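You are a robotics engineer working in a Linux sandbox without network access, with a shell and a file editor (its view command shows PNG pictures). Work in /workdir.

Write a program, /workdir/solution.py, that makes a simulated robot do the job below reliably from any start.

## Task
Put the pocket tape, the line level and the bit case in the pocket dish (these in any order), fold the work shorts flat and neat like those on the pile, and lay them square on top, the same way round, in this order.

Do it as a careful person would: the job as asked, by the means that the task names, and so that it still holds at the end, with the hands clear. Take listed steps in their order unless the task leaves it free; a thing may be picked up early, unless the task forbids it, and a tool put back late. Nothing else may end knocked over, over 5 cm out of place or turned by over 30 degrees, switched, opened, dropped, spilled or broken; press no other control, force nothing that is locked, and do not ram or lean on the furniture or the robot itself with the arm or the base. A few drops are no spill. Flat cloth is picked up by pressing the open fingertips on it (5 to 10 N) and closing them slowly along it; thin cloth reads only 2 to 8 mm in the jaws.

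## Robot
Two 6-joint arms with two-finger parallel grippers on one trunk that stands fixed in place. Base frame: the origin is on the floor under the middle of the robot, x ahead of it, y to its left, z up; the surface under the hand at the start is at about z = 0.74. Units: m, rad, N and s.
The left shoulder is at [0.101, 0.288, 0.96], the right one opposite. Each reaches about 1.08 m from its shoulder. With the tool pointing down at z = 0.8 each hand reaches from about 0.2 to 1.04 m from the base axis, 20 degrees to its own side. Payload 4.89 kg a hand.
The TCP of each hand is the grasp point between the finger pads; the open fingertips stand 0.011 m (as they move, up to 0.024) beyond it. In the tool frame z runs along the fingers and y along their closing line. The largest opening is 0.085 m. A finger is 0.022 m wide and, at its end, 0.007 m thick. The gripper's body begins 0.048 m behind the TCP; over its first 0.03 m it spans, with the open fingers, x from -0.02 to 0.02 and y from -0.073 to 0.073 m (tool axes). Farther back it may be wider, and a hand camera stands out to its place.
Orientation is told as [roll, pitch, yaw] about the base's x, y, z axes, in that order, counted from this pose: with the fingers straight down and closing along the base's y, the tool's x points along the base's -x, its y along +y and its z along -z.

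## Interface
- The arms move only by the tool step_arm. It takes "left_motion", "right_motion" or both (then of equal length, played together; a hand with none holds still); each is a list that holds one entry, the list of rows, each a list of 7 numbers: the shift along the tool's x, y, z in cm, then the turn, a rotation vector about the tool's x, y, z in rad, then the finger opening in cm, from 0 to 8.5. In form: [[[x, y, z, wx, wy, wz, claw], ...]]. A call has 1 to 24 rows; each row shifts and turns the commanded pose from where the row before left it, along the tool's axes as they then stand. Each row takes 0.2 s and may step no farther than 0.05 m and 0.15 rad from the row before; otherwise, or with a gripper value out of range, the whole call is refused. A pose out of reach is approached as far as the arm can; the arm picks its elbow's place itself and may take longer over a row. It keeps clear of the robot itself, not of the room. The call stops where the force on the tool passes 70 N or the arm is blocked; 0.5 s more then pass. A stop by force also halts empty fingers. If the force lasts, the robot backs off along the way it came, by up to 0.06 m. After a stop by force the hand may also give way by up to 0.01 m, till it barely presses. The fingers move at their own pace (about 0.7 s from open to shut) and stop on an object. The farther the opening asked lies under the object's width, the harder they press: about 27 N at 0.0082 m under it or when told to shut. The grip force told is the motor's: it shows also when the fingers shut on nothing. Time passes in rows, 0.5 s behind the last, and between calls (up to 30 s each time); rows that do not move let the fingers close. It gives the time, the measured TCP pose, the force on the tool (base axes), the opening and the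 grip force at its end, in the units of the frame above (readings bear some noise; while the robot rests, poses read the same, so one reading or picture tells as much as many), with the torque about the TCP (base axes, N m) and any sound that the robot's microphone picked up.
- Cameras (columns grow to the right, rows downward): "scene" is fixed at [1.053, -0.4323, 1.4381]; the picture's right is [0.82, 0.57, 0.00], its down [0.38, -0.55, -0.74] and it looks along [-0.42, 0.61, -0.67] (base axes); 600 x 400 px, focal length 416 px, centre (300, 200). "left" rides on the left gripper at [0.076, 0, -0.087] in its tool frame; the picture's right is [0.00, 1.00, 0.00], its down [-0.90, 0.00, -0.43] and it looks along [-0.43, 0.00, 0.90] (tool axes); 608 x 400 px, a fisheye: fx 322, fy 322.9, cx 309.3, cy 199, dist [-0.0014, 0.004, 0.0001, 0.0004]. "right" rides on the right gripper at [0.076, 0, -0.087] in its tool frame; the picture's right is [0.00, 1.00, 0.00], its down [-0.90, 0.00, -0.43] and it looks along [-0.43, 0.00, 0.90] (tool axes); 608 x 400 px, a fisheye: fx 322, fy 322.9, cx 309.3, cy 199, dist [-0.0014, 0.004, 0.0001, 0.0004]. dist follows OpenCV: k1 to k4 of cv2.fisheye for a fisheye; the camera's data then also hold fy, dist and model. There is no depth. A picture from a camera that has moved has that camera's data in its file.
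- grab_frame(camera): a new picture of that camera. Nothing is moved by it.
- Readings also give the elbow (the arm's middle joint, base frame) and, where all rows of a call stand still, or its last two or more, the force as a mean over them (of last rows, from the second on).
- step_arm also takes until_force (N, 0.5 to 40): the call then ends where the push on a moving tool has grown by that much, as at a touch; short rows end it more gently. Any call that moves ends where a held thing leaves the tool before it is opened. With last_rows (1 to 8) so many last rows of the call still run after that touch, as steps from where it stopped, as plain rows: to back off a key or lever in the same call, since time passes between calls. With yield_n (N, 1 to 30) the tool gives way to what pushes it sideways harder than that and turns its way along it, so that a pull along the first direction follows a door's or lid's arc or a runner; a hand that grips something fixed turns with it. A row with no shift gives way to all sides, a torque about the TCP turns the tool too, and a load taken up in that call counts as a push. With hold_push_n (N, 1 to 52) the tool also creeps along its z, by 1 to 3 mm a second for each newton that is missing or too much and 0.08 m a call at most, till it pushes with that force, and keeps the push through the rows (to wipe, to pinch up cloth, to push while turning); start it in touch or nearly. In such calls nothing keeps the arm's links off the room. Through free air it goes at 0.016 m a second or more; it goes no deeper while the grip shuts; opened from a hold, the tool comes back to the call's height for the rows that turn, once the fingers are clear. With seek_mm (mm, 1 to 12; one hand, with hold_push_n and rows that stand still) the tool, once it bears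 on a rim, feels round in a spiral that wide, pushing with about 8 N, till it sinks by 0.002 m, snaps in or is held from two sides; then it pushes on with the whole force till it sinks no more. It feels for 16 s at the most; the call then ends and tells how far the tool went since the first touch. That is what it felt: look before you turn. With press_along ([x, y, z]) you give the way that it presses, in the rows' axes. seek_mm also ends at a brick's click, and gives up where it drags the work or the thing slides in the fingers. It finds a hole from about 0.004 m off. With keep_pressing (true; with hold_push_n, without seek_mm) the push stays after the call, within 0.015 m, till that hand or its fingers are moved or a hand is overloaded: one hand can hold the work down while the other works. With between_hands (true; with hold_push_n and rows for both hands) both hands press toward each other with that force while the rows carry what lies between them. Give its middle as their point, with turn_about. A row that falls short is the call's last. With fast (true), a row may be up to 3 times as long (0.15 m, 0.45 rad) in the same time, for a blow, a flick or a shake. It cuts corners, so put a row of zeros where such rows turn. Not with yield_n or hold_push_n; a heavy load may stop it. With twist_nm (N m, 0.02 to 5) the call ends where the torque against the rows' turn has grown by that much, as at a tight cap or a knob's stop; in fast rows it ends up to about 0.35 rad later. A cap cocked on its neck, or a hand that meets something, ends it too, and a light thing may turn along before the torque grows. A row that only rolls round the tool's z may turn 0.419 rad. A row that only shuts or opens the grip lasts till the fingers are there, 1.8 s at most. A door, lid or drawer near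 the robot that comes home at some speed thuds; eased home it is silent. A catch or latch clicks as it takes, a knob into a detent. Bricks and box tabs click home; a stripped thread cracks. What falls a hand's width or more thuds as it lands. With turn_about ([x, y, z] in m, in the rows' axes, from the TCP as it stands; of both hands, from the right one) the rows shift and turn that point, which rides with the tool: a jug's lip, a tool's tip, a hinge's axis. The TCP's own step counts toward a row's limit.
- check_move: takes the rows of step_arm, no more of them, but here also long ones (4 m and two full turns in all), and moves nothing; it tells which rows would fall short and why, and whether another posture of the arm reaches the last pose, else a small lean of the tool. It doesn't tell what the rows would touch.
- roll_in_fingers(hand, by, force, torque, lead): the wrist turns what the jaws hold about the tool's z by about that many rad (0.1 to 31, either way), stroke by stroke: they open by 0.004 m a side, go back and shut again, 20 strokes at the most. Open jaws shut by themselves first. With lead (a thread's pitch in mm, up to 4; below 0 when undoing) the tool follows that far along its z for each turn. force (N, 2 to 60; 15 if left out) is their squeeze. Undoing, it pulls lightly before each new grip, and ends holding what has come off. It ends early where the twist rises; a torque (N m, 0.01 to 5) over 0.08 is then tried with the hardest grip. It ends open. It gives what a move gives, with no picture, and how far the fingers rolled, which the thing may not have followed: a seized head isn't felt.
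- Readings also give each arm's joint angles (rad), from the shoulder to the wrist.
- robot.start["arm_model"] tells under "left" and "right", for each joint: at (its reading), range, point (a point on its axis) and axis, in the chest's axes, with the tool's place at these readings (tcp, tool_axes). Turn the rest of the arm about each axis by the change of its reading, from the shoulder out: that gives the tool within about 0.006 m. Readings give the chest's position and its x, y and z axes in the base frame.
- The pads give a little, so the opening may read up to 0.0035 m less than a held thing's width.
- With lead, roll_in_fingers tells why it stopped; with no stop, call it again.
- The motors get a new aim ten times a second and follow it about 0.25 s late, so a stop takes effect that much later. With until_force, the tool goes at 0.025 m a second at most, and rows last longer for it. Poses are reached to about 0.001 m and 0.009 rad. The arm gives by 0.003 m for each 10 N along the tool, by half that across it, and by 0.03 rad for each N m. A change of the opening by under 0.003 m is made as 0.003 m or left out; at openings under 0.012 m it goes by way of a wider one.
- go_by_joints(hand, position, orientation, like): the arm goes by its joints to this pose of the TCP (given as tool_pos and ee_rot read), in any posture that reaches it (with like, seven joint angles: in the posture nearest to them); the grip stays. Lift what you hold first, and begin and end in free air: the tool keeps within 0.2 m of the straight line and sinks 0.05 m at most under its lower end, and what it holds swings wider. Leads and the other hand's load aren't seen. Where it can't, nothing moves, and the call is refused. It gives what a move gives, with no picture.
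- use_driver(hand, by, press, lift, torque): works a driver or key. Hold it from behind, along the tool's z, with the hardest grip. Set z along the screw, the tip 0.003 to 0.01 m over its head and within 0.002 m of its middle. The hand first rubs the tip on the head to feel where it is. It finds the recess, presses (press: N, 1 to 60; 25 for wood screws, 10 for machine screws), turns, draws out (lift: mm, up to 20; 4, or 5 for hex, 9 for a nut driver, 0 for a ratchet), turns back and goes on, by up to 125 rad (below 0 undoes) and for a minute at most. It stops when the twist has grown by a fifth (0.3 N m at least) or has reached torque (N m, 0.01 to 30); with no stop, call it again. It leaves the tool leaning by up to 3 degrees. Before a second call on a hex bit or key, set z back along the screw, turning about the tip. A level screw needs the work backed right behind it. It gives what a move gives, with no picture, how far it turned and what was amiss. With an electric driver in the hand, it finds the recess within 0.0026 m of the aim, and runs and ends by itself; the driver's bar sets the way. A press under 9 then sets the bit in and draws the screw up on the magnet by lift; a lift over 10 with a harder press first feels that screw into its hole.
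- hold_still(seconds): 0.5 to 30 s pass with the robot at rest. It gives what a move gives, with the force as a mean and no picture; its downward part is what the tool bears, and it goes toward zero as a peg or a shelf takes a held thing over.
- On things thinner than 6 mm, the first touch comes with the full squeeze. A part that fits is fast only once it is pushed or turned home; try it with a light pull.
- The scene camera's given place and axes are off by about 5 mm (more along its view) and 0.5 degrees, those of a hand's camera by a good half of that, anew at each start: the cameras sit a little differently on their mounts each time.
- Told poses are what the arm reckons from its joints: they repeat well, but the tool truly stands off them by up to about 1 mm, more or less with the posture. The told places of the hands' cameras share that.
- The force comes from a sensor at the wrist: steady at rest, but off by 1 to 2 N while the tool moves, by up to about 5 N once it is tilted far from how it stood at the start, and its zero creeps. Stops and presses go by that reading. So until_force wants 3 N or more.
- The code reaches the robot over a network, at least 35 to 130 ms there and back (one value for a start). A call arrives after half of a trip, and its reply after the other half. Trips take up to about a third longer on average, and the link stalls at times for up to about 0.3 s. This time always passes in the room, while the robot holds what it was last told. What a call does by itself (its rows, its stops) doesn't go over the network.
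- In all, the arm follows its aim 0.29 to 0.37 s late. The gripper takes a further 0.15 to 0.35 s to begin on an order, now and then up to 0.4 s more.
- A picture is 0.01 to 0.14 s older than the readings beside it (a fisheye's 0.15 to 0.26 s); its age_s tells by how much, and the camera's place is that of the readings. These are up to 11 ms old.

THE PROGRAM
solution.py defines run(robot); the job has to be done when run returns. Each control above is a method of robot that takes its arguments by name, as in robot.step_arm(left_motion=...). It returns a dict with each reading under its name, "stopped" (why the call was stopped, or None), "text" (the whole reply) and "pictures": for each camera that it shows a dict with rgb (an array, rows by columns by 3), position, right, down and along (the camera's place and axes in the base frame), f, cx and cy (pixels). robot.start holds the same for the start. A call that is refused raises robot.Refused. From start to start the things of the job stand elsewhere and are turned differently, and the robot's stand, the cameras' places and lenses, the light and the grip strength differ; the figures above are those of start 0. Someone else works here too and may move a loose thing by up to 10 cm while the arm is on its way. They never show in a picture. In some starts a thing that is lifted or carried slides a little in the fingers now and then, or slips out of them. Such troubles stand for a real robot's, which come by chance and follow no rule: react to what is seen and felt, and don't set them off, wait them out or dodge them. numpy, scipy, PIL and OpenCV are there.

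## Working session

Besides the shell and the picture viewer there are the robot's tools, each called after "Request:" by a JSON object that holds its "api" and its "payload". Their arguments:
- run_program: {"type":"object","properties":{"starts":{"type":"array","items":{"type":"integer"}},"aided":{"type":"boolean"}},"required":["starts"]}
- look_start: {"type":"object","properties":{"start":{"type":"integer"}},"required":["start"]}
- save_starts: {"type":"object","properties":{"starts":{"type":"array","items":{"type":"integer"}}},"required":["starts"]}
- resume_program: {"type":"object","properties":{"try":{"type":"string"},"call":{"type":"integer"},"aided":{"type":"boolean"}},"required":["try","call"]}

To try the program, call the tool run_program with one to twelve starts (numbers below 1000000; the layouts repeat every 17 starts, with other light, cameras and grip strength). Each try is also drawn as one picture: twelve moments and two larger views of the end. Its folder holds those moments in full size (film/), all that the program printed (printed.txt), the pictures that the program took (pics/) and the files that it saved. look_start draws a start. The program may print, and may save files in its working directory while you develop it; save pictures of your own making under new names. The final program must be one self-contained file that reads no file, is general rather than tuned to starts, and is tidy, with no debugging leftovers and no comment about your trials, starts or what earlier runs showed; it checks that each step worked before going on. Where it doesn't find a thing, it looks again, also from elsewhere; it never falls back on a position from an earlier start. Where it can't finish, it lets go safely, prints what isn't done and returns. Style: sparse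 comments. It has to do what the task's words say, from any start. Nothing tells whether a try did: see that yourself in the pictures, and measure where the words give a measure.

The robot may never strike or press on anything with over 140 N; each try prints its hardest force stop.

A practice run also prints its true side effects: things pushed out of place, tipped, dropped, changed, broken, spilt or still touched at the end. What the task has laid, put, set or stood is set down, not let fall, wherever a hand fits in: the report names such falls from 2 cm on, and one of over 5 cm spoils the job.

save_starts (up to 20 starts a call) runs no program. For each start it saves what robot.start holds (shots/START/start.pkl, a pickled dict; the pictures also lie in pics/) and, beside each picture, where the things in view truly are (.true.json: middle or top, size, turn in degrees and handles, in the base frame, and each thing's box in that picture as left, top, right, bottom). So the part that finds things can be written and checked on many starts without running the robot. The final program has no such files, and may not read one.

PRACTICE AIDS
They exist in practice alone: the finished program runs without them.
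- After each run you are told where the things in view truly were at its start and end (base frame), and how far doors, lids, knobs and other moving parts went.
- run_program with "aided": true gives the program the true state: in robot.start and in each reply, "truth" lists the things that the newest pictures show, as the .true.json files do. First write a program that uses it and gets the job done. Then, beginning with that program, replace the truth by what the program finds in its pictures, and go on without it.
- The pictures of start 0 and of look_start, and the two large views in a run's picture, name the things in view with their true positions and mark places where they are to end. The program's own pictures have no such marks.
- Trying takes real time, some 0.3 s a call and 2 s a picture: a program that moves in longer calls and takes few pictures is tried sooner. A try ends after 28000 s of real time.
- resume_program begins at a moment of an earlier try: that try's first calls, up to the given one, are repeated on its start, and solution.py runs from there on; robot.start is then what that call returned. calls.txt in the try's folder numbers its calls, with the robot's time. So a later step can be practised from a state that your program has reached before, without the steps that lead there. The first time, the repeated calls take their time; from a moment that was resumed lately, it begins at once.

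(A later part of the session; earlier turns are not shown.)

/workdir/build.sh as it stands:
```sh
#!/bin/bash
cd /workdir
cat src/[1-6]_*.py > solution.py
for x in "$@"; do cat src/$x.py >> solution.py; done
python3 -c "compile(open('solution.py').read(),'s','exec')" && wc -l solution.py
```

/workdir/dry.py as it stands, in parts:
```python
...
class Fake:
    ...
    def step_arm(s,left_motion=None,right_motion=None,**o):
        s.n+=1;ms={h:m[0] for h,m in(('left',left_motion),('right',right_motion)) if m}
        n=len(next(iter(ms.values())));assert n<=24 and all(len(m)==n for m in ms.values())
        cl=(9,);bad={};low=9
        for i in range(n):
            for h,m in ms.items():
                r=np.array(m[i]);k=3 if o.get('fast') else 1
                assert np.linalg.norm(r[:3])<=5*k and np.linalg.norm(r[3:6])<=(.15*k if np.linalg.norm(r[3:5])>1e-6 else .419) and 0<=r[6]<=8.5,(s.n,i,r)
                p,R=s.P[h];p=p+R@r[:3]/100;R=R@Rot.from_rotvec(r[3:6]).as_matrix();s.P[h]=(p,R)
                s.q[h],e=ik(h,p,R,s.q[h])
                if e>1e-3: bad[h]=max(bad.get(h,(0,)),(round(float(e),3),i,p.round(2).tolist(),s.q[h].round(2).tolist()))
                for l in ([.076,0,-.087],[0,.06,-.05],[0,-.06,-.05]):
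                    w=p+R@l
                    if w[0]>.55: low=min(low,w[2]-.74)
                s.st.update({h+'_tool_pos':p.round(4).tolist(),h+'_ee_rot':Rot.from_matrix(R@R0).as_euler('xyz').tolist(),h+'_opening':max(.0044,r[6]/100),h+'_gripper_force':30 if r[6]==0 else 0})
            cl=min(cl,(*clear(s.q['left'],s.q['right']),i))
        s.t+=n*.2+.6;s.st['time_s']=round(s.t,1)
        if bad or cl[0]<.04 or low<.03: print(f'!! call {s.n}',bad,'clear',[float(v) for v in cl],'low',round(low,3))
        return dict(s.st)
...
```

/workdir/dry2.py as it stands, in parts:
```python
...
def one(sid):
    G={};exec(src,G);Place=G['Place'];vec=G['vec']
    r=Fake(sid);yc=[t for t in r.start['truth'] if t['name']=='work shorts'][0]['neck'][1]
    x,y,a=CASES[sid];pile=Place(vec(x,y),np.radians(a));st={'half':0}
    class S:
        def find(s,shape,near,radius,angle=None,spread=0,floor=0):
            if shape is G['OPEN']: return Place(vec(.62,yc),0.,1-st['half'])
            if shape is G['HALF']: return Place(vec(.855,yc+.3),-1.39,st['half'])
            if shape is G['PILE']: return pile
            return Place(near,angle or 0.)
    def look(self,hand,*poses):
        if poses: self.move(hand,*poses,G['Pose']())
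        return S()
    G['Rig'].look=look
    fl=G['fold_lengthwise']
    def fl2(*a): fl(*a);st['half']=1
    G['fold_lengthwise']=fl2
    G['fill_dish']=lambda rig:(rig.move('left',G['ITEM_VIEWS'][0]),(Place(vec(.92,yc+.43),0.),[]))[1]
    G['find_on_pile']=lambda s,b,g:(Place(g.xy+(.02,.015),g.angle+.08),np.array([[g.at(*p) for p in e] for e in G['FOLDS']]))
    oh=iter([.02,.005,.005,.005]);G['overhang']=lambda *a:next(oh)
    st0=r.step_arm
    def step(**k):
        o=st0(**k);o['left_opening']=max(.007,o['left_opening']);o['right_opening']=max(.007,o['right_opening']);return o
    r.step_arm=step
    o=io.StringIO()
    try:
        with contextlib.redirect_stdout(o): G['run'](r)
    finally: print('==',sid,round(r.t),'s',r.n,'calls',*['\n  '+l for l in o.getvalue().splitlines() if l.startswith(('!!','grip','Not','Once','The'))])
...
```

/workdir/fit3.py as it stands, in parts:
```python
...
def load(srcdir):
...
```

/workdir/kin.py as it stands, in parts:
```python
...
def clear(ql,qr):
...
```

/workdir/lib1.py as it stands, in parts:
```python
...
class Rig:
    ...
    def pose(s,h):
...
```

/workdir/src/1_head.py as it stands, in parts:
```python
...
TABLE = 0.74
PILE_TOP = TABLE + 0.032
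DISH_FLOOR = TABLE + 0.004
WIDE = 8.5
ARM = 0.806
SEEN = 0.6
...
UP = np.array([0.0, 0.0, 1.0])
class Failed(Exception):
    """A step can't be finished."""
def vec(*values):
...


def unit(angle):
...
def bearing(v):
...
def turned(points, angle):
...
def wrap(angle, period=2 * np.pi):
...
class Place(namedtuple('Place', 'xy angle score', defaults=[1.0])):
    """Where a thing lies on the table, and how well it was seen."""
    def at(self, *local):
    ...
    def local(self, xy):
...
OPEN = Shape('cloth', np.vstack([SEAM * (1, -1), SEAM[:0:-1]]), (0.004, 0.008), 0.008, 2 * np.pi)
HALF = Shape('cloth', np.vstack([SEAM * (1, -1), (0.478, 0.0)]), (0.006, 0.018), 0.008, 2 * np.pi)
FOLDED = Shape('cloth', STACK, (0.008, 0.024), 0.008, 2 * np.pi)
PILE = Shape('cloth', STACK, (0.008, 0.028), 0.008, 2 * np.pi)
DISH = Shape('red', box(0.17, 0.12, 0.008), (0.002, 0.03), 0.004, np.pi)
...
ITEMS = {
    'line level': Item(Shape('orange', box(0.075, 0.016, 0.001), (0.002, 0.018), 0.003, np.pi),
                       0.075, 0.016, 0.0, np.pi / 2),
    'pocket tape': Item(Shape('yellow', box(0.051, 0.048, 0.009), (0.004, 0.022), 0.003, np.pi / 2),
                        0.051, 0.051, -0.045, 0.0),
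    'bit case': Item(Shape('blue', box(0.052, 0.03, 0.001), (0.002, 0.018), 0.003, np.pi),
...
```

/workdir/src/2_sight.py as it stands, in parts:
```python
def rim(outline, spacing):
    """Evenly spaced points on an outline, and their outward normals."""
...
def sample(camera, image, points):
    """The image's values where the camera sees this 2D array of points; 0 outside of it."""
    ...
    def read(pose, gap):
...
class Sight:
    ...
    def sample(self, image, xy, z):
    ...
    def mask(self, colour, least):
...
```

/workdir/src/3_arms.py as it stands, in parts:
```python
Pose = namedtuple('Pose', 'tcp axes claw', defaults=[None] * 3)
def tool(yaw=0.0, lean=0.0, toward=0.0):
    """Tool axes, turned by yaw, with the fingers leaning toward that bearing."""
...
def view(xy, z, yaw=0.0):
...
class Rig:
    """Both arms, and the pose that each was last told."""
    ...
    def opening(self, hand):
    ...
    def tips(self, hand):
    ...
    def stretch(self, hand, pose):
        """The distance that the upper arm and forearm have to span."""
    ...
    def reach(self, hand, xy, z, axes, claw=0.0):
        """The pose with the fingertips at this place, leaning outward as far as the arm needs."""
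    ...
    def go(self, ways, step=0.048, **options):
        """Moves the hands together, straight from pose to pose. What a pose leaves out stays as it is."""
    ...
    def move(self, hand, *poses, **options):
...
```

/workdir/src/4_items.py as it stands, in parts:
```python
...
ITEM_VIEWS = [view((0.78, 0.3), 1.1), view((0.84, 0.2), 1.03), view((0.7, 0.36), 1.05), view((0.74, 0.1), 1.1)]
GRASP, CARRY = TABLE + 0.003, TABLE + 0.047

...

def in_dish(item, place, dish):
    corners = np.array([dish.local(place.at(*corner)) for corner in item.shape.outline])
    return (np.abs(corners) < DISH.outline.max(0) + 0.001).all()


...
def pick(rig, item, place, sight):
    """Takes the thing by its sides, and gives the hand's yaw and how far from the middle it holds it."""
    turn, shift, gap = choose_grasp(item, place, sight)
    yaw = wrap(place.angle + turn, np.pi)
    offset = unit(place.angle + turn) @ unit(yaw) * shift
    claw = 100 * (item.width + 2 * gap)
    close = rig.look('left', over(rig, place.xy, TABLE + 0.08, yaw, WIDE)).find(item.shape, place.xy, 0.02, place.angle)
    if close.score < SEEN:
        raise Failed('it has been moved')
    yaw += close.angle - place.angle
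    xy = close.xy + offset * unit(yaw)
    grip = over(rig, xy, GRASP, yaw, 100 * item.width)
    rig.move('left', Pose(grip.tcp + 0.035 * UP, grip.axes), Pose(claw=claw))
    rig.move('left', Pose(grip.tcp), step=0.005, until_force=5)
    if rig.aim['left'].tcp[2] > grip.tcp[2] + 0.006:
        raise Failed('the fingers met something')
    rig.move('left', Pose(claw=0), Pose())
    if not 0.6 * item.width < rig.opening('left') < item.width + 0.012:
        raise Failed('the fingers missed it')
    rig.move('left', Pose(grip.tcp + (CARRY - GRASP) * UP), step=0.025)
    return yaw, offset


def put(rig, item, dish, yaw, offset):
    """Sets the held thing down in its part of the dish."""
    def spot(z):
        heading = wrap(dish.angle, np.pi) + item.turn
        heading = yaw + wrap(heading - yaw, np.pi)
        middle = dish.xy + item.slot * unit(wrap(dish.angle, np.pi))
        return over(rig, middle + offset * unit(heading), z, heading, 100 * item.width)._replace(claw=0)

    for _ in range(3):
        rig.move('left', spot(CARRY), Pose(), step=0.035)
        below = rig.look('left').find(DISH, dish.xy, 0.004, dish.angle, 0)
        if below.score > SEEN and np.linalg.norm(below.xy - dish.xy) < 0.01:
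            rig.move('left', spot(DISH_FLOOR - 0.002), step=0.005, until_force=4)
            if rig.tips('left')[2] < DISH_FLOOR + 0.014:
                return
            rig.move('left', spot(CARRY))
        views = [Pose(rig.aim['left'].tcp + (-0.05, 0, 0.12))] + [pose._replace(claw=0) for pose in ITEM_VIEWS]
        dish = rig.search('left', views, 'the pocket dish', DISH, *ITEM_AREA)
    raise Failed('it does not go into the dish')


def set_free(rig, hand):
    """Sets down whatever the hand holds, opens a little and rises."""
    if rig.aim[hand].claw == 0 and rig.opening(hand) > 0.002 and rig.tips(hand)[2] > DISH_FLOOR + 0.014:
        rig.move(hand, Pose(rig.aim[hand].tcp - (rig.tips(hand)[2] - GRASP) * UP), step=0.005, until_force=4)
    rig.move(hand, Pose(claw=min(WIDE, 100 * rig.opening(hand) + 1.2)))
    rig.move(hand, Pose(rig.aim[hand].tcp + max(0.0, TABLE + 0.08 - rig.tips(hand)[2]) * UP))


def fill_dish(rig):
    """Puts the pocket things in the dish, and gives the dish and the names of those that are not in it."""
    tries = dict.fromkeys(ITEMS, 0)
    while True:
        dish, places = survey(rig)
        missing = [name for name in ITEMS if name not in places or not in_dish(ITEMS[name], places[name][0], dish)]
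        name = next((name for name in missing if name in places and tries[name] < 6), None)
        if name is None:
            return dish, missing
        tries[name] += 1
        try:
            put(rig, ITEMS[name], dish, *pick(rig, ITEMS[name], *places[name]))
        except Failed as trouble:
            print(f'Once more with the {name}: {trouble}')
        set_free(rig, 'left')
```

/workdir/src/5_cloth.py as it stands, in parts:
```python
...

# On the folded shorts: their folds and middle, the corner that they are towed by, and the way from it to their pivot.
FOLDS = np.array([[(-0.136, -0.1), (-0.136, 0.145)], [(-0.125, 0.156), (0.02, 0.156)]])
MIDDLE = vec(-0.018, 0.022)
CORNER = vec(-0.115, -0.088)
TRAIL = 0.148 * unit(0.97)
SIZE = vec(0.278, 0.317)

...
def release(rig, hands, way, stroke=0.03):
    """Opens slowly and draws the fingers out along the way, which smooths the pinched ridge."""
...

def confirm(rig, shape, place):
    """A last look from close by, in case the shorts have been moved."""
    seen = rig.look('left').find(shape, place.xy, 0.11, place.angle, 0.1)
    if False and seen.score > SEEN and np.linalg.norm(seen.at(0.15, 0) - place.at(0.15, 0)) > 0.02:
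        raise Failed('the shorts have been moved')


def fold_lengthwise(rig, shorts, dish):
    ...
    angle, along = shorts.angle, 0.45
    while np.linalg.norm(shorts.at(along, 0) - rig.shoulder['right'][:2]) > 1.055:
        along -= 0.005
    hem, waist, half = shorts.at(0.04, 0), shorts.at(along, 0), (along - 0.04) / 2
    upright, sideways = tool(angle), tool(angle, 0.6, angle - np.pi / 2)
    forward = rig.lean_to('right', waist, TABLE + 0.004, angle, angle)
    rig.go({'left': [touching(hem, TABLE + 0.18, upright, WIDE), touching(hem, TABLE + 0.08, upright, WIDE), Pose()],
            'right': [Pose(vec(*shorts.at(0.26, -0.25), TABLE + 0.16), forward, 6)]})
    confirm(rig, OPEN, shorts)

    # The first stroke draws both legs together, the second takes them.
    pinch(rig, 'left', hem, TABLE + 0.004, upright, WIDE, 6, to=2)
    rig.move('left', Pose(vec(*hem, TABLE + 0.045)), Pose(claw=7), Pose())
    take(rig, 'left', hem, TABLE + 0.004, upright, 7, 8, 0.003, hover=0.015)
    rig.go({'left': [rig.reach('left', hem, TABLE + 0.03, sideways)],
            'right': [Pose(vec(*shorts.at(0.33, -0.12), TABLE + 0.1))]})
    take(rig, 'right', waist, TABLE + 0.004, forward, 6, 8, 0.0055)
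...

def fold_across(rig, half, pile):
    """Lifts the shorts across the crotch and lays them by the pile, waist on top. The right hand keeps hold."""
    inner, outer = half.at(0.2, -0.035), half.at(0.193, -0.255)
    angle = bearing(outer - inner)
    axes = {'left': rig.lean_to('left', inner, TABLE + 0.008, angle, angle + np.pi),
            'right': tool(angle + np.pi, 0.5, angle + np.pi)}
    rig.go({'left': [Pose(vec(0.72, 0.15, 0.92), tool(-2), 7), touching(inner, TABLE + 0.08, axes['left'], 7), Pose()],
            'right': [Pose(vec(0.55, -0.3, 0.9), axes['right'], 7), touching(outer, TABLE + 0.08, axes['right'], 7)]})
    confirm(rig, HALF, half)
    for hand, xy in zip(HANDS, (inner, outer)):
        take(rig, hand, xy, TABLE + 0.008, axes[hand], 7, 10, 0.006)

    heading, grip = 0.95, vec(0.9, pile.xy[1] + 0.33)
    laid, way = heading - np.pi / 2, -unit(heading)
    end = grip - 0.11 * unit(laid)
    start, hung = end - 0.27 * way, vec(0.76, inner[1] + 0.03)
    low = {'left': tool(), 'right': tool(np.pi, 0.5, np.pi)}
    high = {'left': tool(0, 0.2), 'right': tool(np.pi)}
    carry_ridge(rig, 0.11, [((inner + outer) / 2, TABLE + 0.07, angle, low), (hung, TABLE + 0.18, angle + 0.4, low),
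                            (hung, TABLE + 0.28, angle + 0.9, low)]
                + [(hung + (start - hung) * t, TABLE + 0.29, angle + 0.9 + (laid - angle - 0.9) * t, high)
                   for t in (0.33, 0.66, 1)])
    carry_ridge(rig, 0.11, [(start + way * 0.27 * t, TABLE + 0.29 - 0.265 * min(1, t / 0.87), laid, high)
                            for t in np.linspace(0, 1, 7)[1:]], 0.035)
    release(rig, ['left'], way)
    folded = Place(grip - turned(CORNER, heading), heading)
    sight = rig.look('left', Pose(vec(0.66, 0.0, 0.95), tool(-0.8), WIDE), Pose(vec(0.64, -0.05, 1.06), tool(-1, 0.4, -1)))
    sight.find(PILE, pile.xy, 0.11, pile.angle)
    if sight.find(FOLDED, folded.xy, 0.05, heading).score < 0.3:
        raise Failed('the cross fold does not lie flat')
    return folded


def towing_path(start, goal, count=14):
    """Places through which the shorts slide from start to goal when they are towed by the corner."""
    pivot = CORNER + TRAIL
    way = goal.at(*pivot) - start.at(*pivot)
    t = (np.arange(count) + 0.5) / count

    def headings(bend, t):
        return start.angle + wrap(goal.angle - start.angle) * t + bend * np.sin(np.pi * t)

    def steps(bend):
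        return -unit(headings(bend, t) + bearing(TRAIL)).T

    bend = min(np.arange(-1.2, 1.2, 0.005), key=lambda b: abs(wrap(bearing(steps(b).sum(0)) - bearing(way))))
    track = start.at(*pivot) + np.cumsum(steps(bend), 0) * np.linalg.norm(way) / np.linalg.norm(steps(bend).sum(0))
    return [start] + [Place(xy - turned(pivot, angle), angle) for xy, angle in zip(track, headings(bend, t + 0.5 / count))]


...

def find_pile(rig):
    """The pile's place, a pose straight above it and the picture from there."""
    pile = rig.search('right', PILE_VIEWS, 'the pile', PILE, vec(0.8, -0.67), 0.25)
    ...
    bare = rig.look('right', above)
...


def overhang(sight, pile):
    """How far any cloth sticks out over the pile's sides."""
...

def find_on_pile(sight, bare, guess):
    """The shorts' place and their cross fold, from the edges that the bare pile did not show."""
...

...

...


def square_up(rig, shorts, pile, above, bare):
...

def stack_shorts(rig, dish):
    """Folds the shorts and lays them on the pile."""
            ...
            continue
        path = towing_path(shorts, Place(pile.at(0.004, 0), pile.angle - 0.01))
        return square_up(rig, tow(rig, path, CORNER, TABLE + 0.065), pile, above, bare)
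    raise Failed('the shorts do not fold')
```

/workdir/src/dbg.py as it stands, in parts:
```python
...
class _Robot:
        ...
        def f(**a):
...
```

```bash
cd /workdir && cat > wtest.py <<'E'
import os,pickle,kin
exec(''.join(open(f'/workdir/src/{f}').read() for f in sorted(os.listdir('/workdir/src')) if f[0].isdigit()))
class R: start=pickle.load(open('shots/2/start.pkl','rb'))
rig=Rig(R)
CASES={1:(.755,-.673,-1),4:(.86,-.70,3),7:(.79,-.72,-17),8:(.77,-.62,12),2:(.84,-.72,6),16:(.86,-.60,-15),11:(.88,-.73,-17),9:(.75,-.73,19)}
def proj(p,pose):
    l=(p-pose.tcp)@pose.axes-(.076,0,-.087);x=l[1];y=l@(-.9,0,-.43);z=l@(-.43,0,.9);r=np.hypot(x,y);t=np.arctan2(r,z);return int(309+322*t*x/r),int(199+322*t*y/r)
import sys
yaw,lean,Z=map(float,sys.argv[1:4])
for k,(x,y,a) in CASES.items():
    pile=Place(vec(x,y),np.radians(a));f=Place(vec(.9,y+.33)-turned(CORNER,.95),.95);path=towing_path(f,pile)
    tgt=pile.at(-.1,.21);out=bearing(tgt-rig.shoulder['left'][:2]);axes=tool(yaw,lean,out)
    for back in np.arange(0,.4,.01):
        cam=vec(*(tgt-back*unit(out)),Z);pose=Pose(cam-axes@(.076,0,-.087),axes,WIDE)
        if rig.stretch('left',pose)<ARM-.005:break
    q=np.array([-.9,.6,1.0,2.2,1.57,-.9-yaw]);q,e=kin.ik('left',pose.tcp,pose.axes,q)
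    qr=np.array([.29,.36,1.5,1.86,1.57,-2]);cl=[]
    for p in path:
        P=rig.reach('right',p.at(*CORNER),.805,tool(min(p.angle+np.pi/2,2.6)));qr,er=kin.ik('right',P.tcp,P.axes,qr);cl.append(float(kin.clear(q,qr)[0]))
    print(k,'back',round(back,2),'e',round(e,4),q.round(2),'clear',[round(c,2) for c in cl[::2]],[[proj(vec(*p.at(u,.156),.76),pose) for u in(-.13,.13)] for p in (path[8],path[-2])], 'step',np.linalg.norm(path[-1].xy-path[-2].xy).round(3))
E
python3 wtest.py 1.5 .7 1.15; echo; python3 wtest.py 1.2 .6 1.12
```

```text
1 back 0.06 e 0.2594 [ 0.9   1.29  0.03  1.98  1.73 -3.05] clear [-0.07, -0.05, -0.02, 0.01, 0.04, 0.07, 0.1, 0.12] [[(370, 278), (207, 289)], [(426, 176), (244, 181)]] step 0.035
4 back 0.15 e 0.2737 [ 0.86  1.28  0.03  1.95  1.76 -3.05] clear [-0.04, -0.02, -0.0, 0.02, 0.04, 0.07, 0.09, 0.12] [[(385, 191), (231, 274)], [(394, 111), (230, 148)]] step 0.036
7 back 0.15 e 0.276 [ 0.85  1.28  0.03  1.95  1.76 -3.05] clear [-0.03, -0.01, 0.01, 0.03, 0.06, 0.09, 0.12, 0.15] [[(394, 180), (231, 244)], [(407, 115), (244, 104)]] step 0.039
8 back 0.03 e 0.2565 [ 0.91  1.2   0.22  2.07  1.73 -3.05] clear [-0.09, -0.06, -0.03, 0.01, 0.03, 0.06, 0.07, 0.09] [[(362, 322), (202, 321)], [(428, 200), (244, 232)]] step 0.032
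2 back 0.15 e 0.2635 [ 0.89  1.28  0.06  1.98  1.74 -3.05] clear [-0.06, -0.04, -0.02, 0.0, 0.03, 0.05, 0.08, 0.11] [[(366, 206), (213, 273)], [(387, 115), (224, 156)]] step 0.035
16 back 0.1 e 0.3083 [ 0.76  1.28  0.03  1.93  1.81 -3.05] clear [-0.0, 0.01, 0.04, 0.06, 0.09, 0.12, 0.15, 0.19] [[(459, 184), (295, 286)], [(448, 130), (271, 124)]] step 0.04
11 back 0.21 e 0.2918 [ 0.8   1.28  0.03  1.95  1.78 -3.05] clear [0.02, 0.03, 0.06, 0.07, 0.1, 0.12, 0.14, 0.17] [[(408, 115), (265, 235)], [(389, 77), (238, 85)]] step 0.042
9 back 0.11 e 0.2283 [ 0.99  1.2   0.24  2.11  1.69 -3.05] clear [-0.09, -0.1, -0.07, -0.03, -0.01, 0.01, 0.03, 0.04] [[(298, 294), (156, 286)], [(375, 159), (207, 212)]] step 0.031

1 back 0.08 e 0.0 [0.75 1.1  0.43 2.12 1.44 1.98] clear [-0.02, 0.03, 0.06, 0.08, 0.11, 0.14, 0.18, 0.23] [[(390, 225), (235, 286)], [(414, 103), (237, 168)]] step 0.035
4 back 0.17 e 0.0 [0.69 1.07 0.49 2.15 1.44 1.93] clear [0.04, 0.07, 0.11, 0.13, 0.14, 0.16, 0.19, 0.23] [[(376, 134), (253, 266)], [(360, 51), (214, 143)]] step 0.036
7 back 0.17 e 0.0 [0.69 1.07 0.49 2.15 1.44 1.92] clear [0.04, 0.08, 0.12, 0.15, 0.17, 0.21, 0.25, 0.28] [[(381, 120), (244, 237)], [(373, 51), (214, 97)]] step 0.039
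8 back 0.04 e 0.0 [0.76 1.11 0.42 2.11 1.44 2.  ] clear [-0.05, -0.01, 0.02, 0.03, 0.06, 0.09, 0.14, 0.2] [[(401, 278), (244, 324)], [(432, 131), (257, 222)]] step 0.032
2 back 0.17 e 0.0 [0.73 1.07 0.49 2.15 1.44 1.97] clear [0.03, 0.07, 0.11, 0.12, 0.13, 0.15, 0.18, 0.2] [[(363, 153), (236, 269)], [(355, 56), (211, 151)]] step 0.035
16 back 0.12 e 0.0 [0.57 1.1  0.41 2.1  1.44 1.81] clear [-0.04, 0.02, 0.07, 0.12, 0.16, 0.2, 0.24, 0.26] [[(445, 108), (315, 264)], [(416, 58), (243, 112)]] step 0.04
11 back 0.23 e 0.0 [0.63 1.11 0.41 2.1  1.44 1.87] clear [0.04, 0.1, 0.14, 0.14, 0.16, 0.19, 0.23, 0.28] [[(373, 53), (272, 219)], [(343, 23), (202, 84)]] step 0.042
9 back 0.13 e 0.0 [0.86 1.08 0.49 2.15 1.45 2.09] clear [-0.03, 0.01, 0.04, 0.08, 0.11, 0.13, 0.14, 0.13] [[(326, 259), (189, 294)], [(362, 98), (215, 205)]] step 0.031
```

```bash
cd /workdir && python3 - <<'E'
p='/workdir/src/4_items.py';s=open(p).read()
a=s.index("    for _ in range(3):\n        rig.move('left', spot(CARRY)");b=s.index("def set_free")
s=s[:a]+'''    lifted = rig.aim['left']
    rig.move('left', spot(CARRY), Pose(), step=0.035)
    below = rig.look('left').find(DISH, dish.xy, 0.004, dish.angle, 0)
    if below.score > 0.5 and np.linalg.norm(below.xy - dish.xy) < 0.012:
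        rig.move('left', spot(DISH_FLOOR - 0.002), step=0.005, until_force=4)
        # A thing that has slid in the fingers touches down early, but not above the rim.
        if rig.tips('left')[2] < DISH_RIM:
            return
    rig.move('left', spot(CARRY), lifted, step=0.035)
    raise Failed('it does not go into the dish')


'''+s[b:]
s=s.replace('"""Sets the held thing down in its part of the dish."""','"""Sets the held thing down in its part of the dish, or else takes it back."""')
s=s.replace("GRASP, CARRY = TABLE + 0.003, TABLE + 0.047","GRASP, CARRY = TABLE + 0.003, TABLE + 0.051")
s=s.replace("if not 0.6 * item.width < rig.opening('left')","if not 0.01 < rig.opening('left')")
s=s.replace('''def in_dish(item, place, dish):
    corners = np.array([dish.local(place.at(*corner)) for corner in item.shape.outline])
''','''def in_dish(outline, place, dish):
    corners = dish.local(place.xy + turned(outline, place.angle))
''')
s=s.replace('''        missing = [name for name in ITEMS if name not in places or not in_dish(ITEMS[name], places[name][0], dish)]
''','''        # A thing that keeps lying against the dish's wall counts by its middle part.
        missing = [name for name, item in ITEMS.items() if name not in places
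                   or not in_dish(item.shape.outline * (1 if tries[name] < 4 else 0.4), places[name][0], dish)]
''').replace("tries[name] < 6","tries[name] < 7")
open(p,'w').write(s)
p='/workdir/src/1_head.py';s=open(p).read()
s=s.replace("DISH_FLOOR = TABLE + 0.004\n","DISH_FLOOR, DISH_RIM = TABLE + 0.004, TABLE + 0.03\n");open(p,'w').write(s)

p='/workdir/src/5_cloth.py';s=open(p).read()
s=s.replace('''# On the folded shorts: their folds and middle, the corner that they are towed by, and the way from it to their pivot.
FOLDS = np.array([[(-0.136, -0.1), (-0.136, 0.145)], [(-0.125, 0.156), (0.02, 0.156)]])
MIDDLE = vec(-0.018, 0.022)
CORNER = vec(-0.115, -0.088)
TRAIL = 0.148 * unit(0.97)
''','''# The folded shorts are towed by their corner. They swing about the pivot, which trails it like a trailer's axle.
CORNER = vec(-0.119, -0.084)
TRAIL = 0.14 * unit(0.865)
PIVOT = CORNER + TRAIL
''')
s=s.replace('''def confirm(rig, shape, place):''','''def confirm(rig, shape, place, tolerance):''').replace("if False and seen.score > SEEN and np.linalg.norm(seen.at(0.15, 0) - place.at(0.15, 0)) > 0.02:","if seen.score > SEEN and np.linalg.norm(seen.at(0.15, 0) - place.at(0.15, 0)) > tolerance:")
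s=s.replace("confirm(rig, OPEN, shorts)","confirm(rig, OPEN, shorts, 0.015)").replace("confirm(rig, HALF, half)","confirm(rig, HALF, half, 0.045)")
s=s.replace("half.at(0.2, -0.035), half.at(0.193, -0.255)","half.at(0.215, -0.035), half.at(0.198, -0.255)")
s=s.replace('''    folded = Place(grip - turned(CORNER, heading), heading)
    sight = rig.look('left', Pose(vec(0.66, 0.0, 0.95), tool(-0.8), WIDE), Pose(vec(0.64, -0.05, 1.06), tool(-1, 0.4, -1)))
    sight.find(PILE, pile.xy, 0.11, pile.angle)
    if sight.find(FOLDED, folded.xy, 0.05, heading).score < 0.3:
''','''    folded = held_at(grip, heading + 0.085)
    sight = rig.look('left', Pose(vec(0.66, 0.0, 0.95), tool(-0.5), WIDE), view((0.7, 0.0), 1.08, -0.2))
    if sight.find(FOLDED, folded.xy, 0.05, folded.angle).score < 0.4:
''')
s=s.replace('''def fold_across(''','''def held_at(grip, angle):
    return Place(grip - turned(CORNER, angle), angle)


def fold_across(''')
a=s.index("def towing_path");b=s.index("def find_pile")
s=s[:a]+'''def towing_path(start, goal):
    """Places through which the shorts slide from start to goal when they are towed by the corner."""
    way = goal.at(*PIVOT) - start.at(*PIVOT)
    length = np.linalg.norm(way)
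    count = max(3, round(length / 0.03))
    t = (np.arange(count) + 0.5) / count

    def headings(bend, t):
        return start.angle + wrap(goal.angle - start.angle) * t + bend * np.sin(np.pi * t)

    def steps(bend):
        return -unit(headings(bend, t) + bearing(TRAIL)).T

    bend = min(np.linspace(-3, 3, 401) * length, key=lambda b: abs(wrap(bearing(steps(b).sum(0)) - bearing(way))))
    track = start.at(*PIVOT) + np.cumsum(steps(bend), 0) * length / np.linalg.norm(steps(bend).sum(0))
    return [Place(xy - turned(PIVOT, angle), angle) for xy, angle in zip(track, headings(bend, t + 0.5 / count))]


def tow(rig, path, heights):
    rig.move('right', *(rig.reach('right', place.at(*CORNER), z, tool(min(place.angle + np.pi / 2, 2.6)))
                        for place, z in zip(path, heights)), step=0.035)


def watching(rig, pile):
    """The left hand's pose with its camera as nearly over the pile's left side as it gets."""
    spot = pile.at(-0.1, 0.21)
    outward = bearing(spot - rig.shoulder['left'][:2])
    axes = tool(1.5, 0.65, outward)
    poses = [Pose(vec(*spot - back * unit(outward), 1.15) - axes @ (0.076, 0, -0.087), axes, WIDE)
             for back in np.arange(0, 0.6, 0.01)]
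    return next(pose for pose in poses if rig.stretch('left', pose) < ARM - 0.005)


def steer(sight, shorts):
    """The towed shorts' true place, from how their long fold runs against the table."""
    along, across = np.linspace(-0.1, 0.12, 23), np.arange(0.09, 0.24, 0.001)
    strip = turned(np.stack(np.meshgrid(along, across, indexing='ij'), -1), shorts.angle) + shorts.xy
    edge = across[0] + 0.001 * sight.sample(sight.mask('cloth', 0.1), strip, TABLE + 0.025).sum(1)
    slope, offset = np.polyfit(along, edge, 1)
    print('steer', round(slope, 3), round(offset, 3), np.abs(edge - offset - slope * along).max().round(3))
    if np.abs(edge - offset - slope * along).max() > 0.012 or abs(offset - 0.156) > 0.04:
        return shorts
    return held_at(shorts.at(*CORNER), shorts.angle + np.arctan(slope))


def lay_on_pile(rig, shorts, pile):
    """Tows the shorts onto the pile, with stops to check their heading, and lets go."""
    tow(rig, [shorts], [TABLE + 0.065])
    for rest in (0.11, 0.045):
        path = towing_path(shorts, pile)
        path = path[:np.argmin([abs(np.linalg.norm(p.at(*PIVOT) - pile.at(*PIVOT)) - rest) for p in path]) + 1]
        tow(rig, path, [TABLE + 0.065] * len(path))
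        sight = rig.look('left', watching(rig, pile))
        print(rest, 'planned', round(path[-1].angle - pile.angle, 3), pile.local(path[-1].at(*CORNER)).round(3))
        shorts = steer(sight, path[-1])
    path = towing_path(shorts, pile)
    print('end', pile.local(path[-1].xy).round(3))
    tow(rig, path, np.linspace(TABLE + 0.065, PILE_TOP + 0.021, len(path)))
    steer(rig.look('left'), path[-1])
    release(rig, ['right'], -unit(pile.angle))
    rig.move('left', view((0.7, 0.1), 1.08, 0.5))


'''+s[b:]
a=s.index("def find_on_pile");b=s.index("def stack_shorts")
s=s[:a]+'''def square_up(rig, pile, above):
    sight = rig.look('right', Pose(rig.aim['right'].tcp + 0.05 * UP), above)
    print(round(overhang(sight, pile), 3))


'''+s[b:]
s=s.replace('''        path = towing_path(shorts, Place(pile.at(0.004, 0), pile.angle - 0.01))
        return square_up(rig, tow(rig, path, CORNER, TABLE + 0.065), pile, above, bare)
''','''        lay_on_pile(rig, shorts, pile)
        return square_up(rig, pile, above)
''')
open(p,'w').write(s)
p='/workdir/dry2.py';s=open(p).read()
s=s.replace("    G['find_on_pile']=lambda s,b,g:(Place(g.xy+(.02,.015),g.angle+.08),np.array([[g.at(*p) for p in e] for e in G['FOLDS']]))\n","    G['steer']=lambda s,p:G['held_at'](p.at(*G['CORNER']),p.angle+.04)\n").replace("'grip',","'end',")
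open(p,'w').write(s)
E
sed -i 's/cl\[0\]<.04/cl[0]<.06/' dry.py; ./build.sh dbg && time python3 dry2.py
```

```text
785 solution.py
== 1 95 s 40 calls 
  end [-0.003  0.002]
== 4 95 s 40 calls 
  !! call 24 {} clear [0.058, 3.0, 5.0, 1.0] low 0.074 
  !! call 25 {} clear [0.058, 3.0, 5.0, 0.0] low 0.074 
  end [-0.003  0.002]
== 6 95 s 40 calls 
  end [-0.003  0.002]
== 7 95 s 40 calls 
  !! call 24 {} clear [0.058, 3.0, 5.0, 1.0] low 0.074 
  !! call 25 {} clear [0.058, 3.0, 5.0, 0.0] low 0.074 
  end [-0.003  0.001]
== 8 97 s 41 calls 
  end [-0.003  0.002]
== 10 96 s 40 calls 
  !! call 24 {} clear [0.058, 3.0, 5.0, 1.0] low 0.074 
  !! call 25 {} clear [0.058, 3.0, 5.0, 0.0] low 0.074 
  end [-0.003  0.002]
== 2 96 s 40 calls 
  !! call 24 {} clear [0.058, 3.0, 5.0, 1.0] low 0.074 
  !! call 25 {} clear [0.058, 3.0, 5.0, 0.0] low 0.074 
  end [-0.003  0.002]
== 16 97 s 41 calls 
  end [-0.003  0.001]
== 11 98 s 40 calls 
  end [-0.003  0.001]
== 9 96 s 40 calls 
  !! call 24 {} clear [0.058, 3.0, 5.0, 1.0] low 0.074 
  !! call 25 {} clear [0.058, 3.0, 5.0, 0.0] low 0.074 
  end [-0.003  0.002]
real	0m48.501s
user	0m48.505s
sys	0m0.073s
```

Request:
{"api": "run_program", "payload": {"starts": [7,31,2,33,4,11], "aided": true}}

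```text
start 7: the program ran to its end; ended at 202 s after 93 calls; force stops 0; side effects: none; picture: runs/014_start7/film.png
truly, at the start (base frame, m): pocket tape middle [0.685, 0.25, 0.752], turned 74.0 degrees; dish top [0.893, 0.253, 0.744], turned -65.0 degrees; line level middle [0.724, 0.326, 0.749], turned -10.0 degrees; bit case middle [0.62, 0.162, 0.749], turned 69.0 degrees; work shorts middle [0.858, -0.19, 0.743], its own corners (two of the hem, then the upper outer ends) [[0.62, 0.127, 0.746], [0.62, -0.507, 0.746], [1.1, -0.388, 0.747], [1.099, 0.005, 0.75]], the middle of its top edge [1.1, -0.19, 0.742], 100% lying open; pocket dish middle [0.893, 0.253, 0.755], turned -65.0 degrees
truly, at the end (base frame, m): pocket tape middle [0.854, 0.232, 0.756], turned 115.0 degrees; dish top [0.893, 0.253, 0.744], turned -65.0 degrees; line level middle [0.897, 0.253, 0.753], turned -65.0 degrees; bit case middle [0.935, 0.273, 0.753], turned 25.0 degrees; work shorts middle [0.782, -0.682, 0.781], its own corners (two of the hem, then the upper outer ends) [[0.805, -0.876, 0.784], [0.803, -0.872, 0.773], [0.924, -0.762, 0.789], [0.928, -0.739, 0.775]], the middle of its top edge [0.953, -0.568, 0.771], 31% lying open; folded shorts middle [0.8, -0.723, 0.764], turned -107.0 degrees; folded shorts middle [0.805, -0.729, 0.748], turned -109.0 degrees; pocket dish middle [0.893, 0.253, 0.755], turned -65.0 degrees
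0.11 planned 0.551 [ 0.001 -0.002]
steer -0.093 0.159 0.059
0.045 planned 0.15 [-0.084 -0.071]
steer -0.041 0.168 0.048
end [ 0. -0.]
steer 0.058 0.18 0.028
0.025
Done.

start 31: the program ran to its end; ended at 200 s after 93 calls; force stops 0; side effects: none; picture: runs/014_start31/film.png
truly, at the start (base frame, m): pocket tape middle [0.763, 0.296, 0.752], turned -51.0 degrees; dish top [0.934, 0.203, 0.744], turned -108.0 degrees; line level middle [0.685, 0.175, 0.749], turned 93.0 degrees; bit case middle [0.626, 0.264, 0.749], turned -116.0 degrees; work shorts middle [0.858, -0.19, 0.743], its own corners (two of the hem, then the upper outer ends) [[0.62, 0.127, 0.747], [0.62, -0.507, 0.746], [1.1, -0.388, 0.747], [1.099, 0.005, 0.751]], the middle of its top edge [1.1, -0.19, 0.742], 100% lying open
truly, at the end (base frame, m): pocket tape middle [0.891, 0.218, 0.756], turned -18.0 degrees; dish top [0.934, 0.203, 0.744], turned -108.0 degrees; line level middle [0.935, 0.203, 0.753], turned 72.0 degrees; bit case middle [0.977, 0.191, 0.753], turned 162.0 degrees; work shorts middle [0.758, -0.712, 0.781], its own corners (two of the hem, then the upper outer ends) [[0.888, -0.859, 0.779], [0.87, -0.862, 0.773], [0.92, -0.703, 0.793], [0.915, -0.697, 0.776]], the middle of its top edge [0.848, -0.524, 0.782], 32% lying open; folded shorts middle [0.792, -0.733, 0.764], turned -71.0 degrees; folded shorts middle [0.799, -0.736, 0.748], turned -74.0 degrees; pocket dish middle [0.934, 0.203, 0.755], turned -108.0 degrees
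0.11 planned -0.024 [-0.059 -0.011]
steer -0.087 0.166 0.065
0.045 planned -0.009 [-0.099 -0.059]
steer 0.071 0.172 0.025
end [-0.  0.]
steer 0.083 0.175 0.009
0.027
Done.

start 2: the program ran to its end; ended at 191 s after 93 calls; force stops 0; side effects: none; picture: runs/014_start2/film.png
truly, at the start (base frame, m): pocket tape middle [0.727, 0.221, 0.752], turned -175.0 degrees; dish top [0.964, 0.249, 0.744], turned -121.0 degrees; line level middle [0.748, 0.31, 0.749], turned -113.0 degrees; bit case middle [0.657, 0.338, 0.749], turned -178.0 degrees; work shorts middle [0.858, -0.19, 0.743], its own corners (two of the hem, then the upper outer ends) [[0.62, 0.127, 0.747], [0.62, -0.507, 0.746], [1.1, -0.388, 0.747], [1.099, 0.005, 0.751]], the middle of its top edge [1.1, -0.19, 0.742], 100% lying open
truly, at the end (base frame, m): pocket tape middle [0.926, 0.272, 0.756], turned 150.0 degrees; dish top [0.964, 0.249, 0.744], turned -121.0 degrees; line level middle [0.964, 0.252, 0.753], turned -121.0 degrees; bit case middle [1.001, 0.225, 0.753], turned 149.0 degrees; work shorts middle [0.807, -0.679, 0.78], its own corners (two of the hem, then the upper outer ends) [[0.904, -0.848, 0.789], [0.887, -0.843, 0.773], [0.968, -0.708, 0.787], [0.968, -0.683, 0.777]], the middle of its top edge [0.926, -0.517, 0.767], 31% lying open; folded shorts middle [0.839, -0.717, 0.764], turned -84.0 degrees; folded shorts middle [0.846, -0.722, 0.748], turned -87.0 degrees
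0.11 planned 0.29 [-0.019 -0.001]
steer -0.123 0.171 0.066
0.045 planned 0.073 [-0.092 -0.066]
steer -0.081 0.186 0.039
end [-0.  0.]
steer -0.008 0.198 0.028
0.03
Done.

start 33: the program ran to its end; ended at 195 s after 94 calls; force stops 0; side effects: none; picture: runs/014_start33/film.png
truly, at the start (base frame, m): pocket tape middle [0.769, 0.348, 0.752], turned -106.0 degrees; dish top [0.917, 0.314, 0.744], turned -102.0 degrees; line level middle [0.727, 0.458, 0.749], turned 155.0 degrees; bit case middle [0.641, 0.368, 0.749], turned -15.0 degrees; work shorts middle [0.858, -0.09, 0.743], its own corners (two of the hem, then the upper outer ends) [[0.62, 0.227, 0.747], [0.62, -0.407, 0.746], [1.1, -0.288, 0.747], [1.099, 0.105, 0.751]], the middle of its top edge [1.1, -0.09, 0.742], 100% lying open; pocket dish middle [0.917, 0.314, 0.755], turned -102.0 degrees
truly, at the end (base frame, m): pocket tape middle [0.874, 0.322, 0.756], turned -102.0 degrees; dish top [0.917, 0.314, 0.744], turned -102.0 degrees; line level middle [0.917, 0.312, 0.753], turned 78.0 degrees; bit case middle [0.96, 0.302, 0.753], turned -12.0 degrees; work shorts middle [0.78, -0.556, 0.781], its own corners (two of the hem, then the upper outer ends) [[0.822, -0.749, 0.776], [0.807, -0.748, 0.774], [0.925, -0.629, 0.793], [0.919, -0.622, 0.776]], the middle of its top edge [0.946, -0.437, 0.771], 31% lying open; folded shorts middle [0.805, -0.599, 0.764], turned -105.0 degrees; folded shorts middle [0.81, -0.606, 0.748], turned -107.0 degrees
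0.11 planned 0.529 [-0.    -0.002]
steer -0.091 0.158 0.058
0.045 planned 0.139 [-0.085 -0.07 ]
steer -0.049 0.164 0.044
end [ 0. -0.]
steer 0.094 0.175 0.029
0.027
Done.

start 4: the program ran to its end; ended at 140 s after 77 calls; force stops 0; side effects: ws shorts on the floor; picture: runs/014_start4/film.png
truly, at the start (base frame, m): pocket tape middle [0.755, 0.159, 0.752], turned -57.0 degrees; dish top [0.953, 0.234, 0.744], turned -118.0 degrees; line level middle [0.739, 0.356, 0.749], turned -77.0 degrees; bit case middle [0.649, 0.212, 0.749], turned -86.0 degrees; work shorts middle [0.858, -0.19, 0.743], its own corners (two of the hem, then the upper outer ends) [[0.62, 0.127, 0.747], [0.62, -0.507, 0.746], [1.1, -0.388, 0.747], [1.099, 0.005, 0.751]], the middle of its top edge [1.1, -0.19, 0.742], 100% lying open; pocket dish middle [0.953, 0.234, 0.755], turned -118.0 degrees
truly, at the end (base frame, m): pocket tape middle [0.913, 0.254, 0.756], turned -27.0 degrees; dish top [0.953, 0.234, 0.744], turned -118.0 degrees; line level middle [0.948, 0.232, 0.753], turned -118.0 degrees; bit case middle [0.992, 0.212, 0.753], turned -28.0 degrees; work shorts middle [0.515, -0.192, 0.013], its own corners (two of the hem, then the upper outer ends) [[0.653, 0.017, 0.002], [0.666, -0.369, 0.003], [0.292, -0.303, 0.017], [0.316, -0.081, 0.001]], the middle of its top edge [0.311, -0.169, 0.002], 53% lying open; pocket dish middle [0.953, 0.234, 0.755], turned -118.0 degrees
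Once more with the shorts: stopped in row 15 (right hand): the held thing left the tool; the commanded pose is now the measured one
Not done: the shorts do not lie folded square on the pile (an arm fell short of its aim).

start 11: the program ran to its end; ended at 207 s after 102 calls; force stops 0; side effects: none; picture: runs/014_start11/film.png
truly, at the start (base frame, m): pocket tape middle [0.746, 0.377, 0.752], turned -140.0 degrees; dish top [0.941, 0.267, 0.744], turned -99.0 degrees; line level middle [0.775, 0.233, 0.749], turned 49.0 degrees; bit case middle [0.65, 0.294, 0.749], turned -127.0 degrees; work shorts middle [0.858, -0.14, 0.743], its own corners (two of the hem, then the upper outer ends) [[0.62, 0.177, 0.747], [0.62, -0.457, 0.746], [1.1, -0.338, 0.747], [1.099, 0.055, 0.751]], the middle of its top edge [1.1, -0.14, 0.742], 100% lying open
truly, at the end (base frame, m): pocket tape middle [0.896, 0.274, 0.756], turned 172.0 degrees; dish top [0.941, 0.267, 0.744], turned -99.0 degrees; line level middle [0.939, 0.267, 0.753], turned 80.0 degrees; bit case middle [0.987, 0.259, 0.753], turned 171.0 degrees; work shorts middle [0.816, -0.66, 0.781], its own corners (two of the hem, then the upper outer ends) [[0.916, -0.831, 0.775], [0.908, -0.823, 0.773], [0.979, -0.671, 0.789], [0.979, -0.652, 0.778]], the middle of its top edge [0.926, -0.482, 0.772], 31% lying open; folded shorts middle [0.857, -0.689, 0.764], turned -80.0 degrees; folded shorts middle [0.864, -0.693, 0.748], turned -83.0 degrees; pocket dish middle [0.941, 0.267, 0.755], turned -99.0 degrees
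Once more with the bit case: the fingers missed it
0.11 planned 0.272 [-0.021 -0.001]
steer -0.087 0.165 0.065
0.045 planned 0.069 [-0.092 -0.066]
steer 0.014 0.172 0.045
end [ 0. -0.]
steer 0.09 0.179 0.028
0.03
Done.
```

```bash
cd /workdir; sed -n '/fold_lengthwise/,$p' runs/014_start4/log.txt | cut -c1-200; echo; sed -n '/fold_lengthwise/,$p' runs/014_start2/log.txt | head -18| cut -c1-200
```

```text
50 80.9 fold_lengthwise l[0.659, -0.194, 0.831] F0.4 op85.3 r[0.88, -0.443, 0.9] F-1.2 op60.5 
51 look left confirm<fold_lengthwise<stack_shorts
    find OPEN [ 0.6178 -0.191 ] 0.005 1.0
52 82.4 pinch l[0.66, -0.195, 0.755] F0.2 op85.3 
53 87.7 pinch l[0.661, -0.195, 0.767] F6.2 op18.7 
54 89.5 fold_lengthwise l[0.657, -0.193, 0.783] F-0.3 op70.0 
55 90.6 pinch l[0.657, -0.194, 0.759] F4.6 op70.4 
56 100.5 pinch l[0.658, -0.193, 0.767] F8.0 op8.2 
57 102.3 fold_lengthwise l[0.657, -0.18, 0.788] F0.8 op7.5 r[0.95, -0.312, 0.841] F-1.8 op60.5 
58 104.0 pinch r[1.067, -0.192, 0.767] F-1.2 op60.5 
59 112.8 pinch r[1.068, -0.192, 0.769] F7.3 op8.8 
60 116.5 carry_ridge l[0.522, -0.063, 1.074] F-0.4 op0.0 r[0.812, -0.342, 1.072] F-0.6 op0.0 stopped in row 15 (right hand): the held thing left the tool; the commanded pose is now the measured one
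61 118.6 let_go l[0.604, -0.063, 0.837] F-0.3 op0.0 r[0.894, -0.342, 0.835] F-0.9 op0.0 
62 119.9 set_free l[0.604, -0.063, 0.837] F-0.2 op11.9 
63 120.7 set_free l[0.604, -0.063, 0.844] F-0.6 op11.9 
64 122.0 set_free r[0.894, -0.342, 0.834] F-0.5 op11.9 
65 122.9 set_free r[0.894, -0.342, 0.842] F-1.0 op11.9 
66 124.9 stack_shorts l[0.72, 0.201, 0.951] F-0.5 op85.3 
67 127.8 search r[0.779, -0.67, 1.1] F-0.5 op84.7 
68 look right search<find_pile<stack_shorts
    find PILE [ 0.8645 -0.6686] 0.034 1.0
69 129.3 find_pile r[0.853, -0.668, 1.101] F-0.4 op84.7 
70 look right find_pile<stack_shorts
    find PILE [ 0.8671 -0.67  ] 0.03 1.0
71 132.8 find_shorts r[0.76, -0.15, 1.169] F-0.4 op84.7 
72 look right find_shorts<stack_shorts
    find OPEN [ 0.7318 -0.4813] -0.001 0.21
    find HALF [ 0.634  -0.0019] -1.846 0.44
73 135.9 find_shorts r[0.789, -0.075, 1.102] F0.1 op85.3 
74 136.7 set_free l[0.72, 0.2, 0.95] F-0.3 op85.3 
75 137.6 set_free l[0.72, 0.2, 0.95] F-0.5 op85.3 
76 139.3 set_free r[0.789, -0.075, 1.102] F0.1 op85.3 
77 140.2 set_free r[0.789, -0.075, 1.102] F-0.1 op85.3 

50 84.1 fold_lengthwise l[0.658, -0.19, 0.833] F0.7 op85.2 r[0.88, -0.436, 0.901] F-0.3 op60.4 
51 look left confirm<fold_lengthwise<stack_shorts
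    find OPEN [ 0.6182 -0.1894] 0.008 1.0
52 85.8 pinch l[0.659, -0.19, 0.756] F0.0 op85.2 
53 90.6 pinch l[0.66, -0.19, 0.766] F5.9 op19.2 
54 92.8 fold_lengthwise l[0.657, -0.189, 0.783] F0.4 op70.8 
55 94.0 pinch l[0.657, -0.189, 0.759] F2.2 op70.8 
56 104.3 pinch l[0.658, -0.189, 0.767] F7.7 op7.6 
57 106.1 fold_lengthwise l[0.658, -0.175, 0.788] F0.1 op3.6 r[0.949, -0.305, 0.841] F-0.3 op60.4 
58 108.0 pinch r[1.065, -0.182, 0.767] F-0.2 op60.4 
59 113.2 pinch r[1.066, -0.182, 0.768] F7.9 op9.6 
60 118.8 carry_ridge l[0.425, -0.046, 1.082] F-1.1 op4.0 r[0.532, -0.437, 1.077] F-1.7 op8.0 
61 123.0 carry_ridge l[0.809, 0.061, 0.779] F0.5 op4.0 r[0.918, -0.326, 0.781] F-0.5 op8.0 
62 125.6 release l[0.876, 0.08, 0.837] F0.3 op30.0 r[0.985, -0.308, 0.84] F-0.8 op30.0 
63 127.5 stack_shorts l[0.72, 0.2, 0.95] F-0.2 op84.8 
64 130.7 search r[0.781, -0.67, 1.1] F0.9 op85.2 
65 look right search<find_pile<stack_shorts
    find PILE [ 0.8384 -0.7141] 0.1 1.0
```

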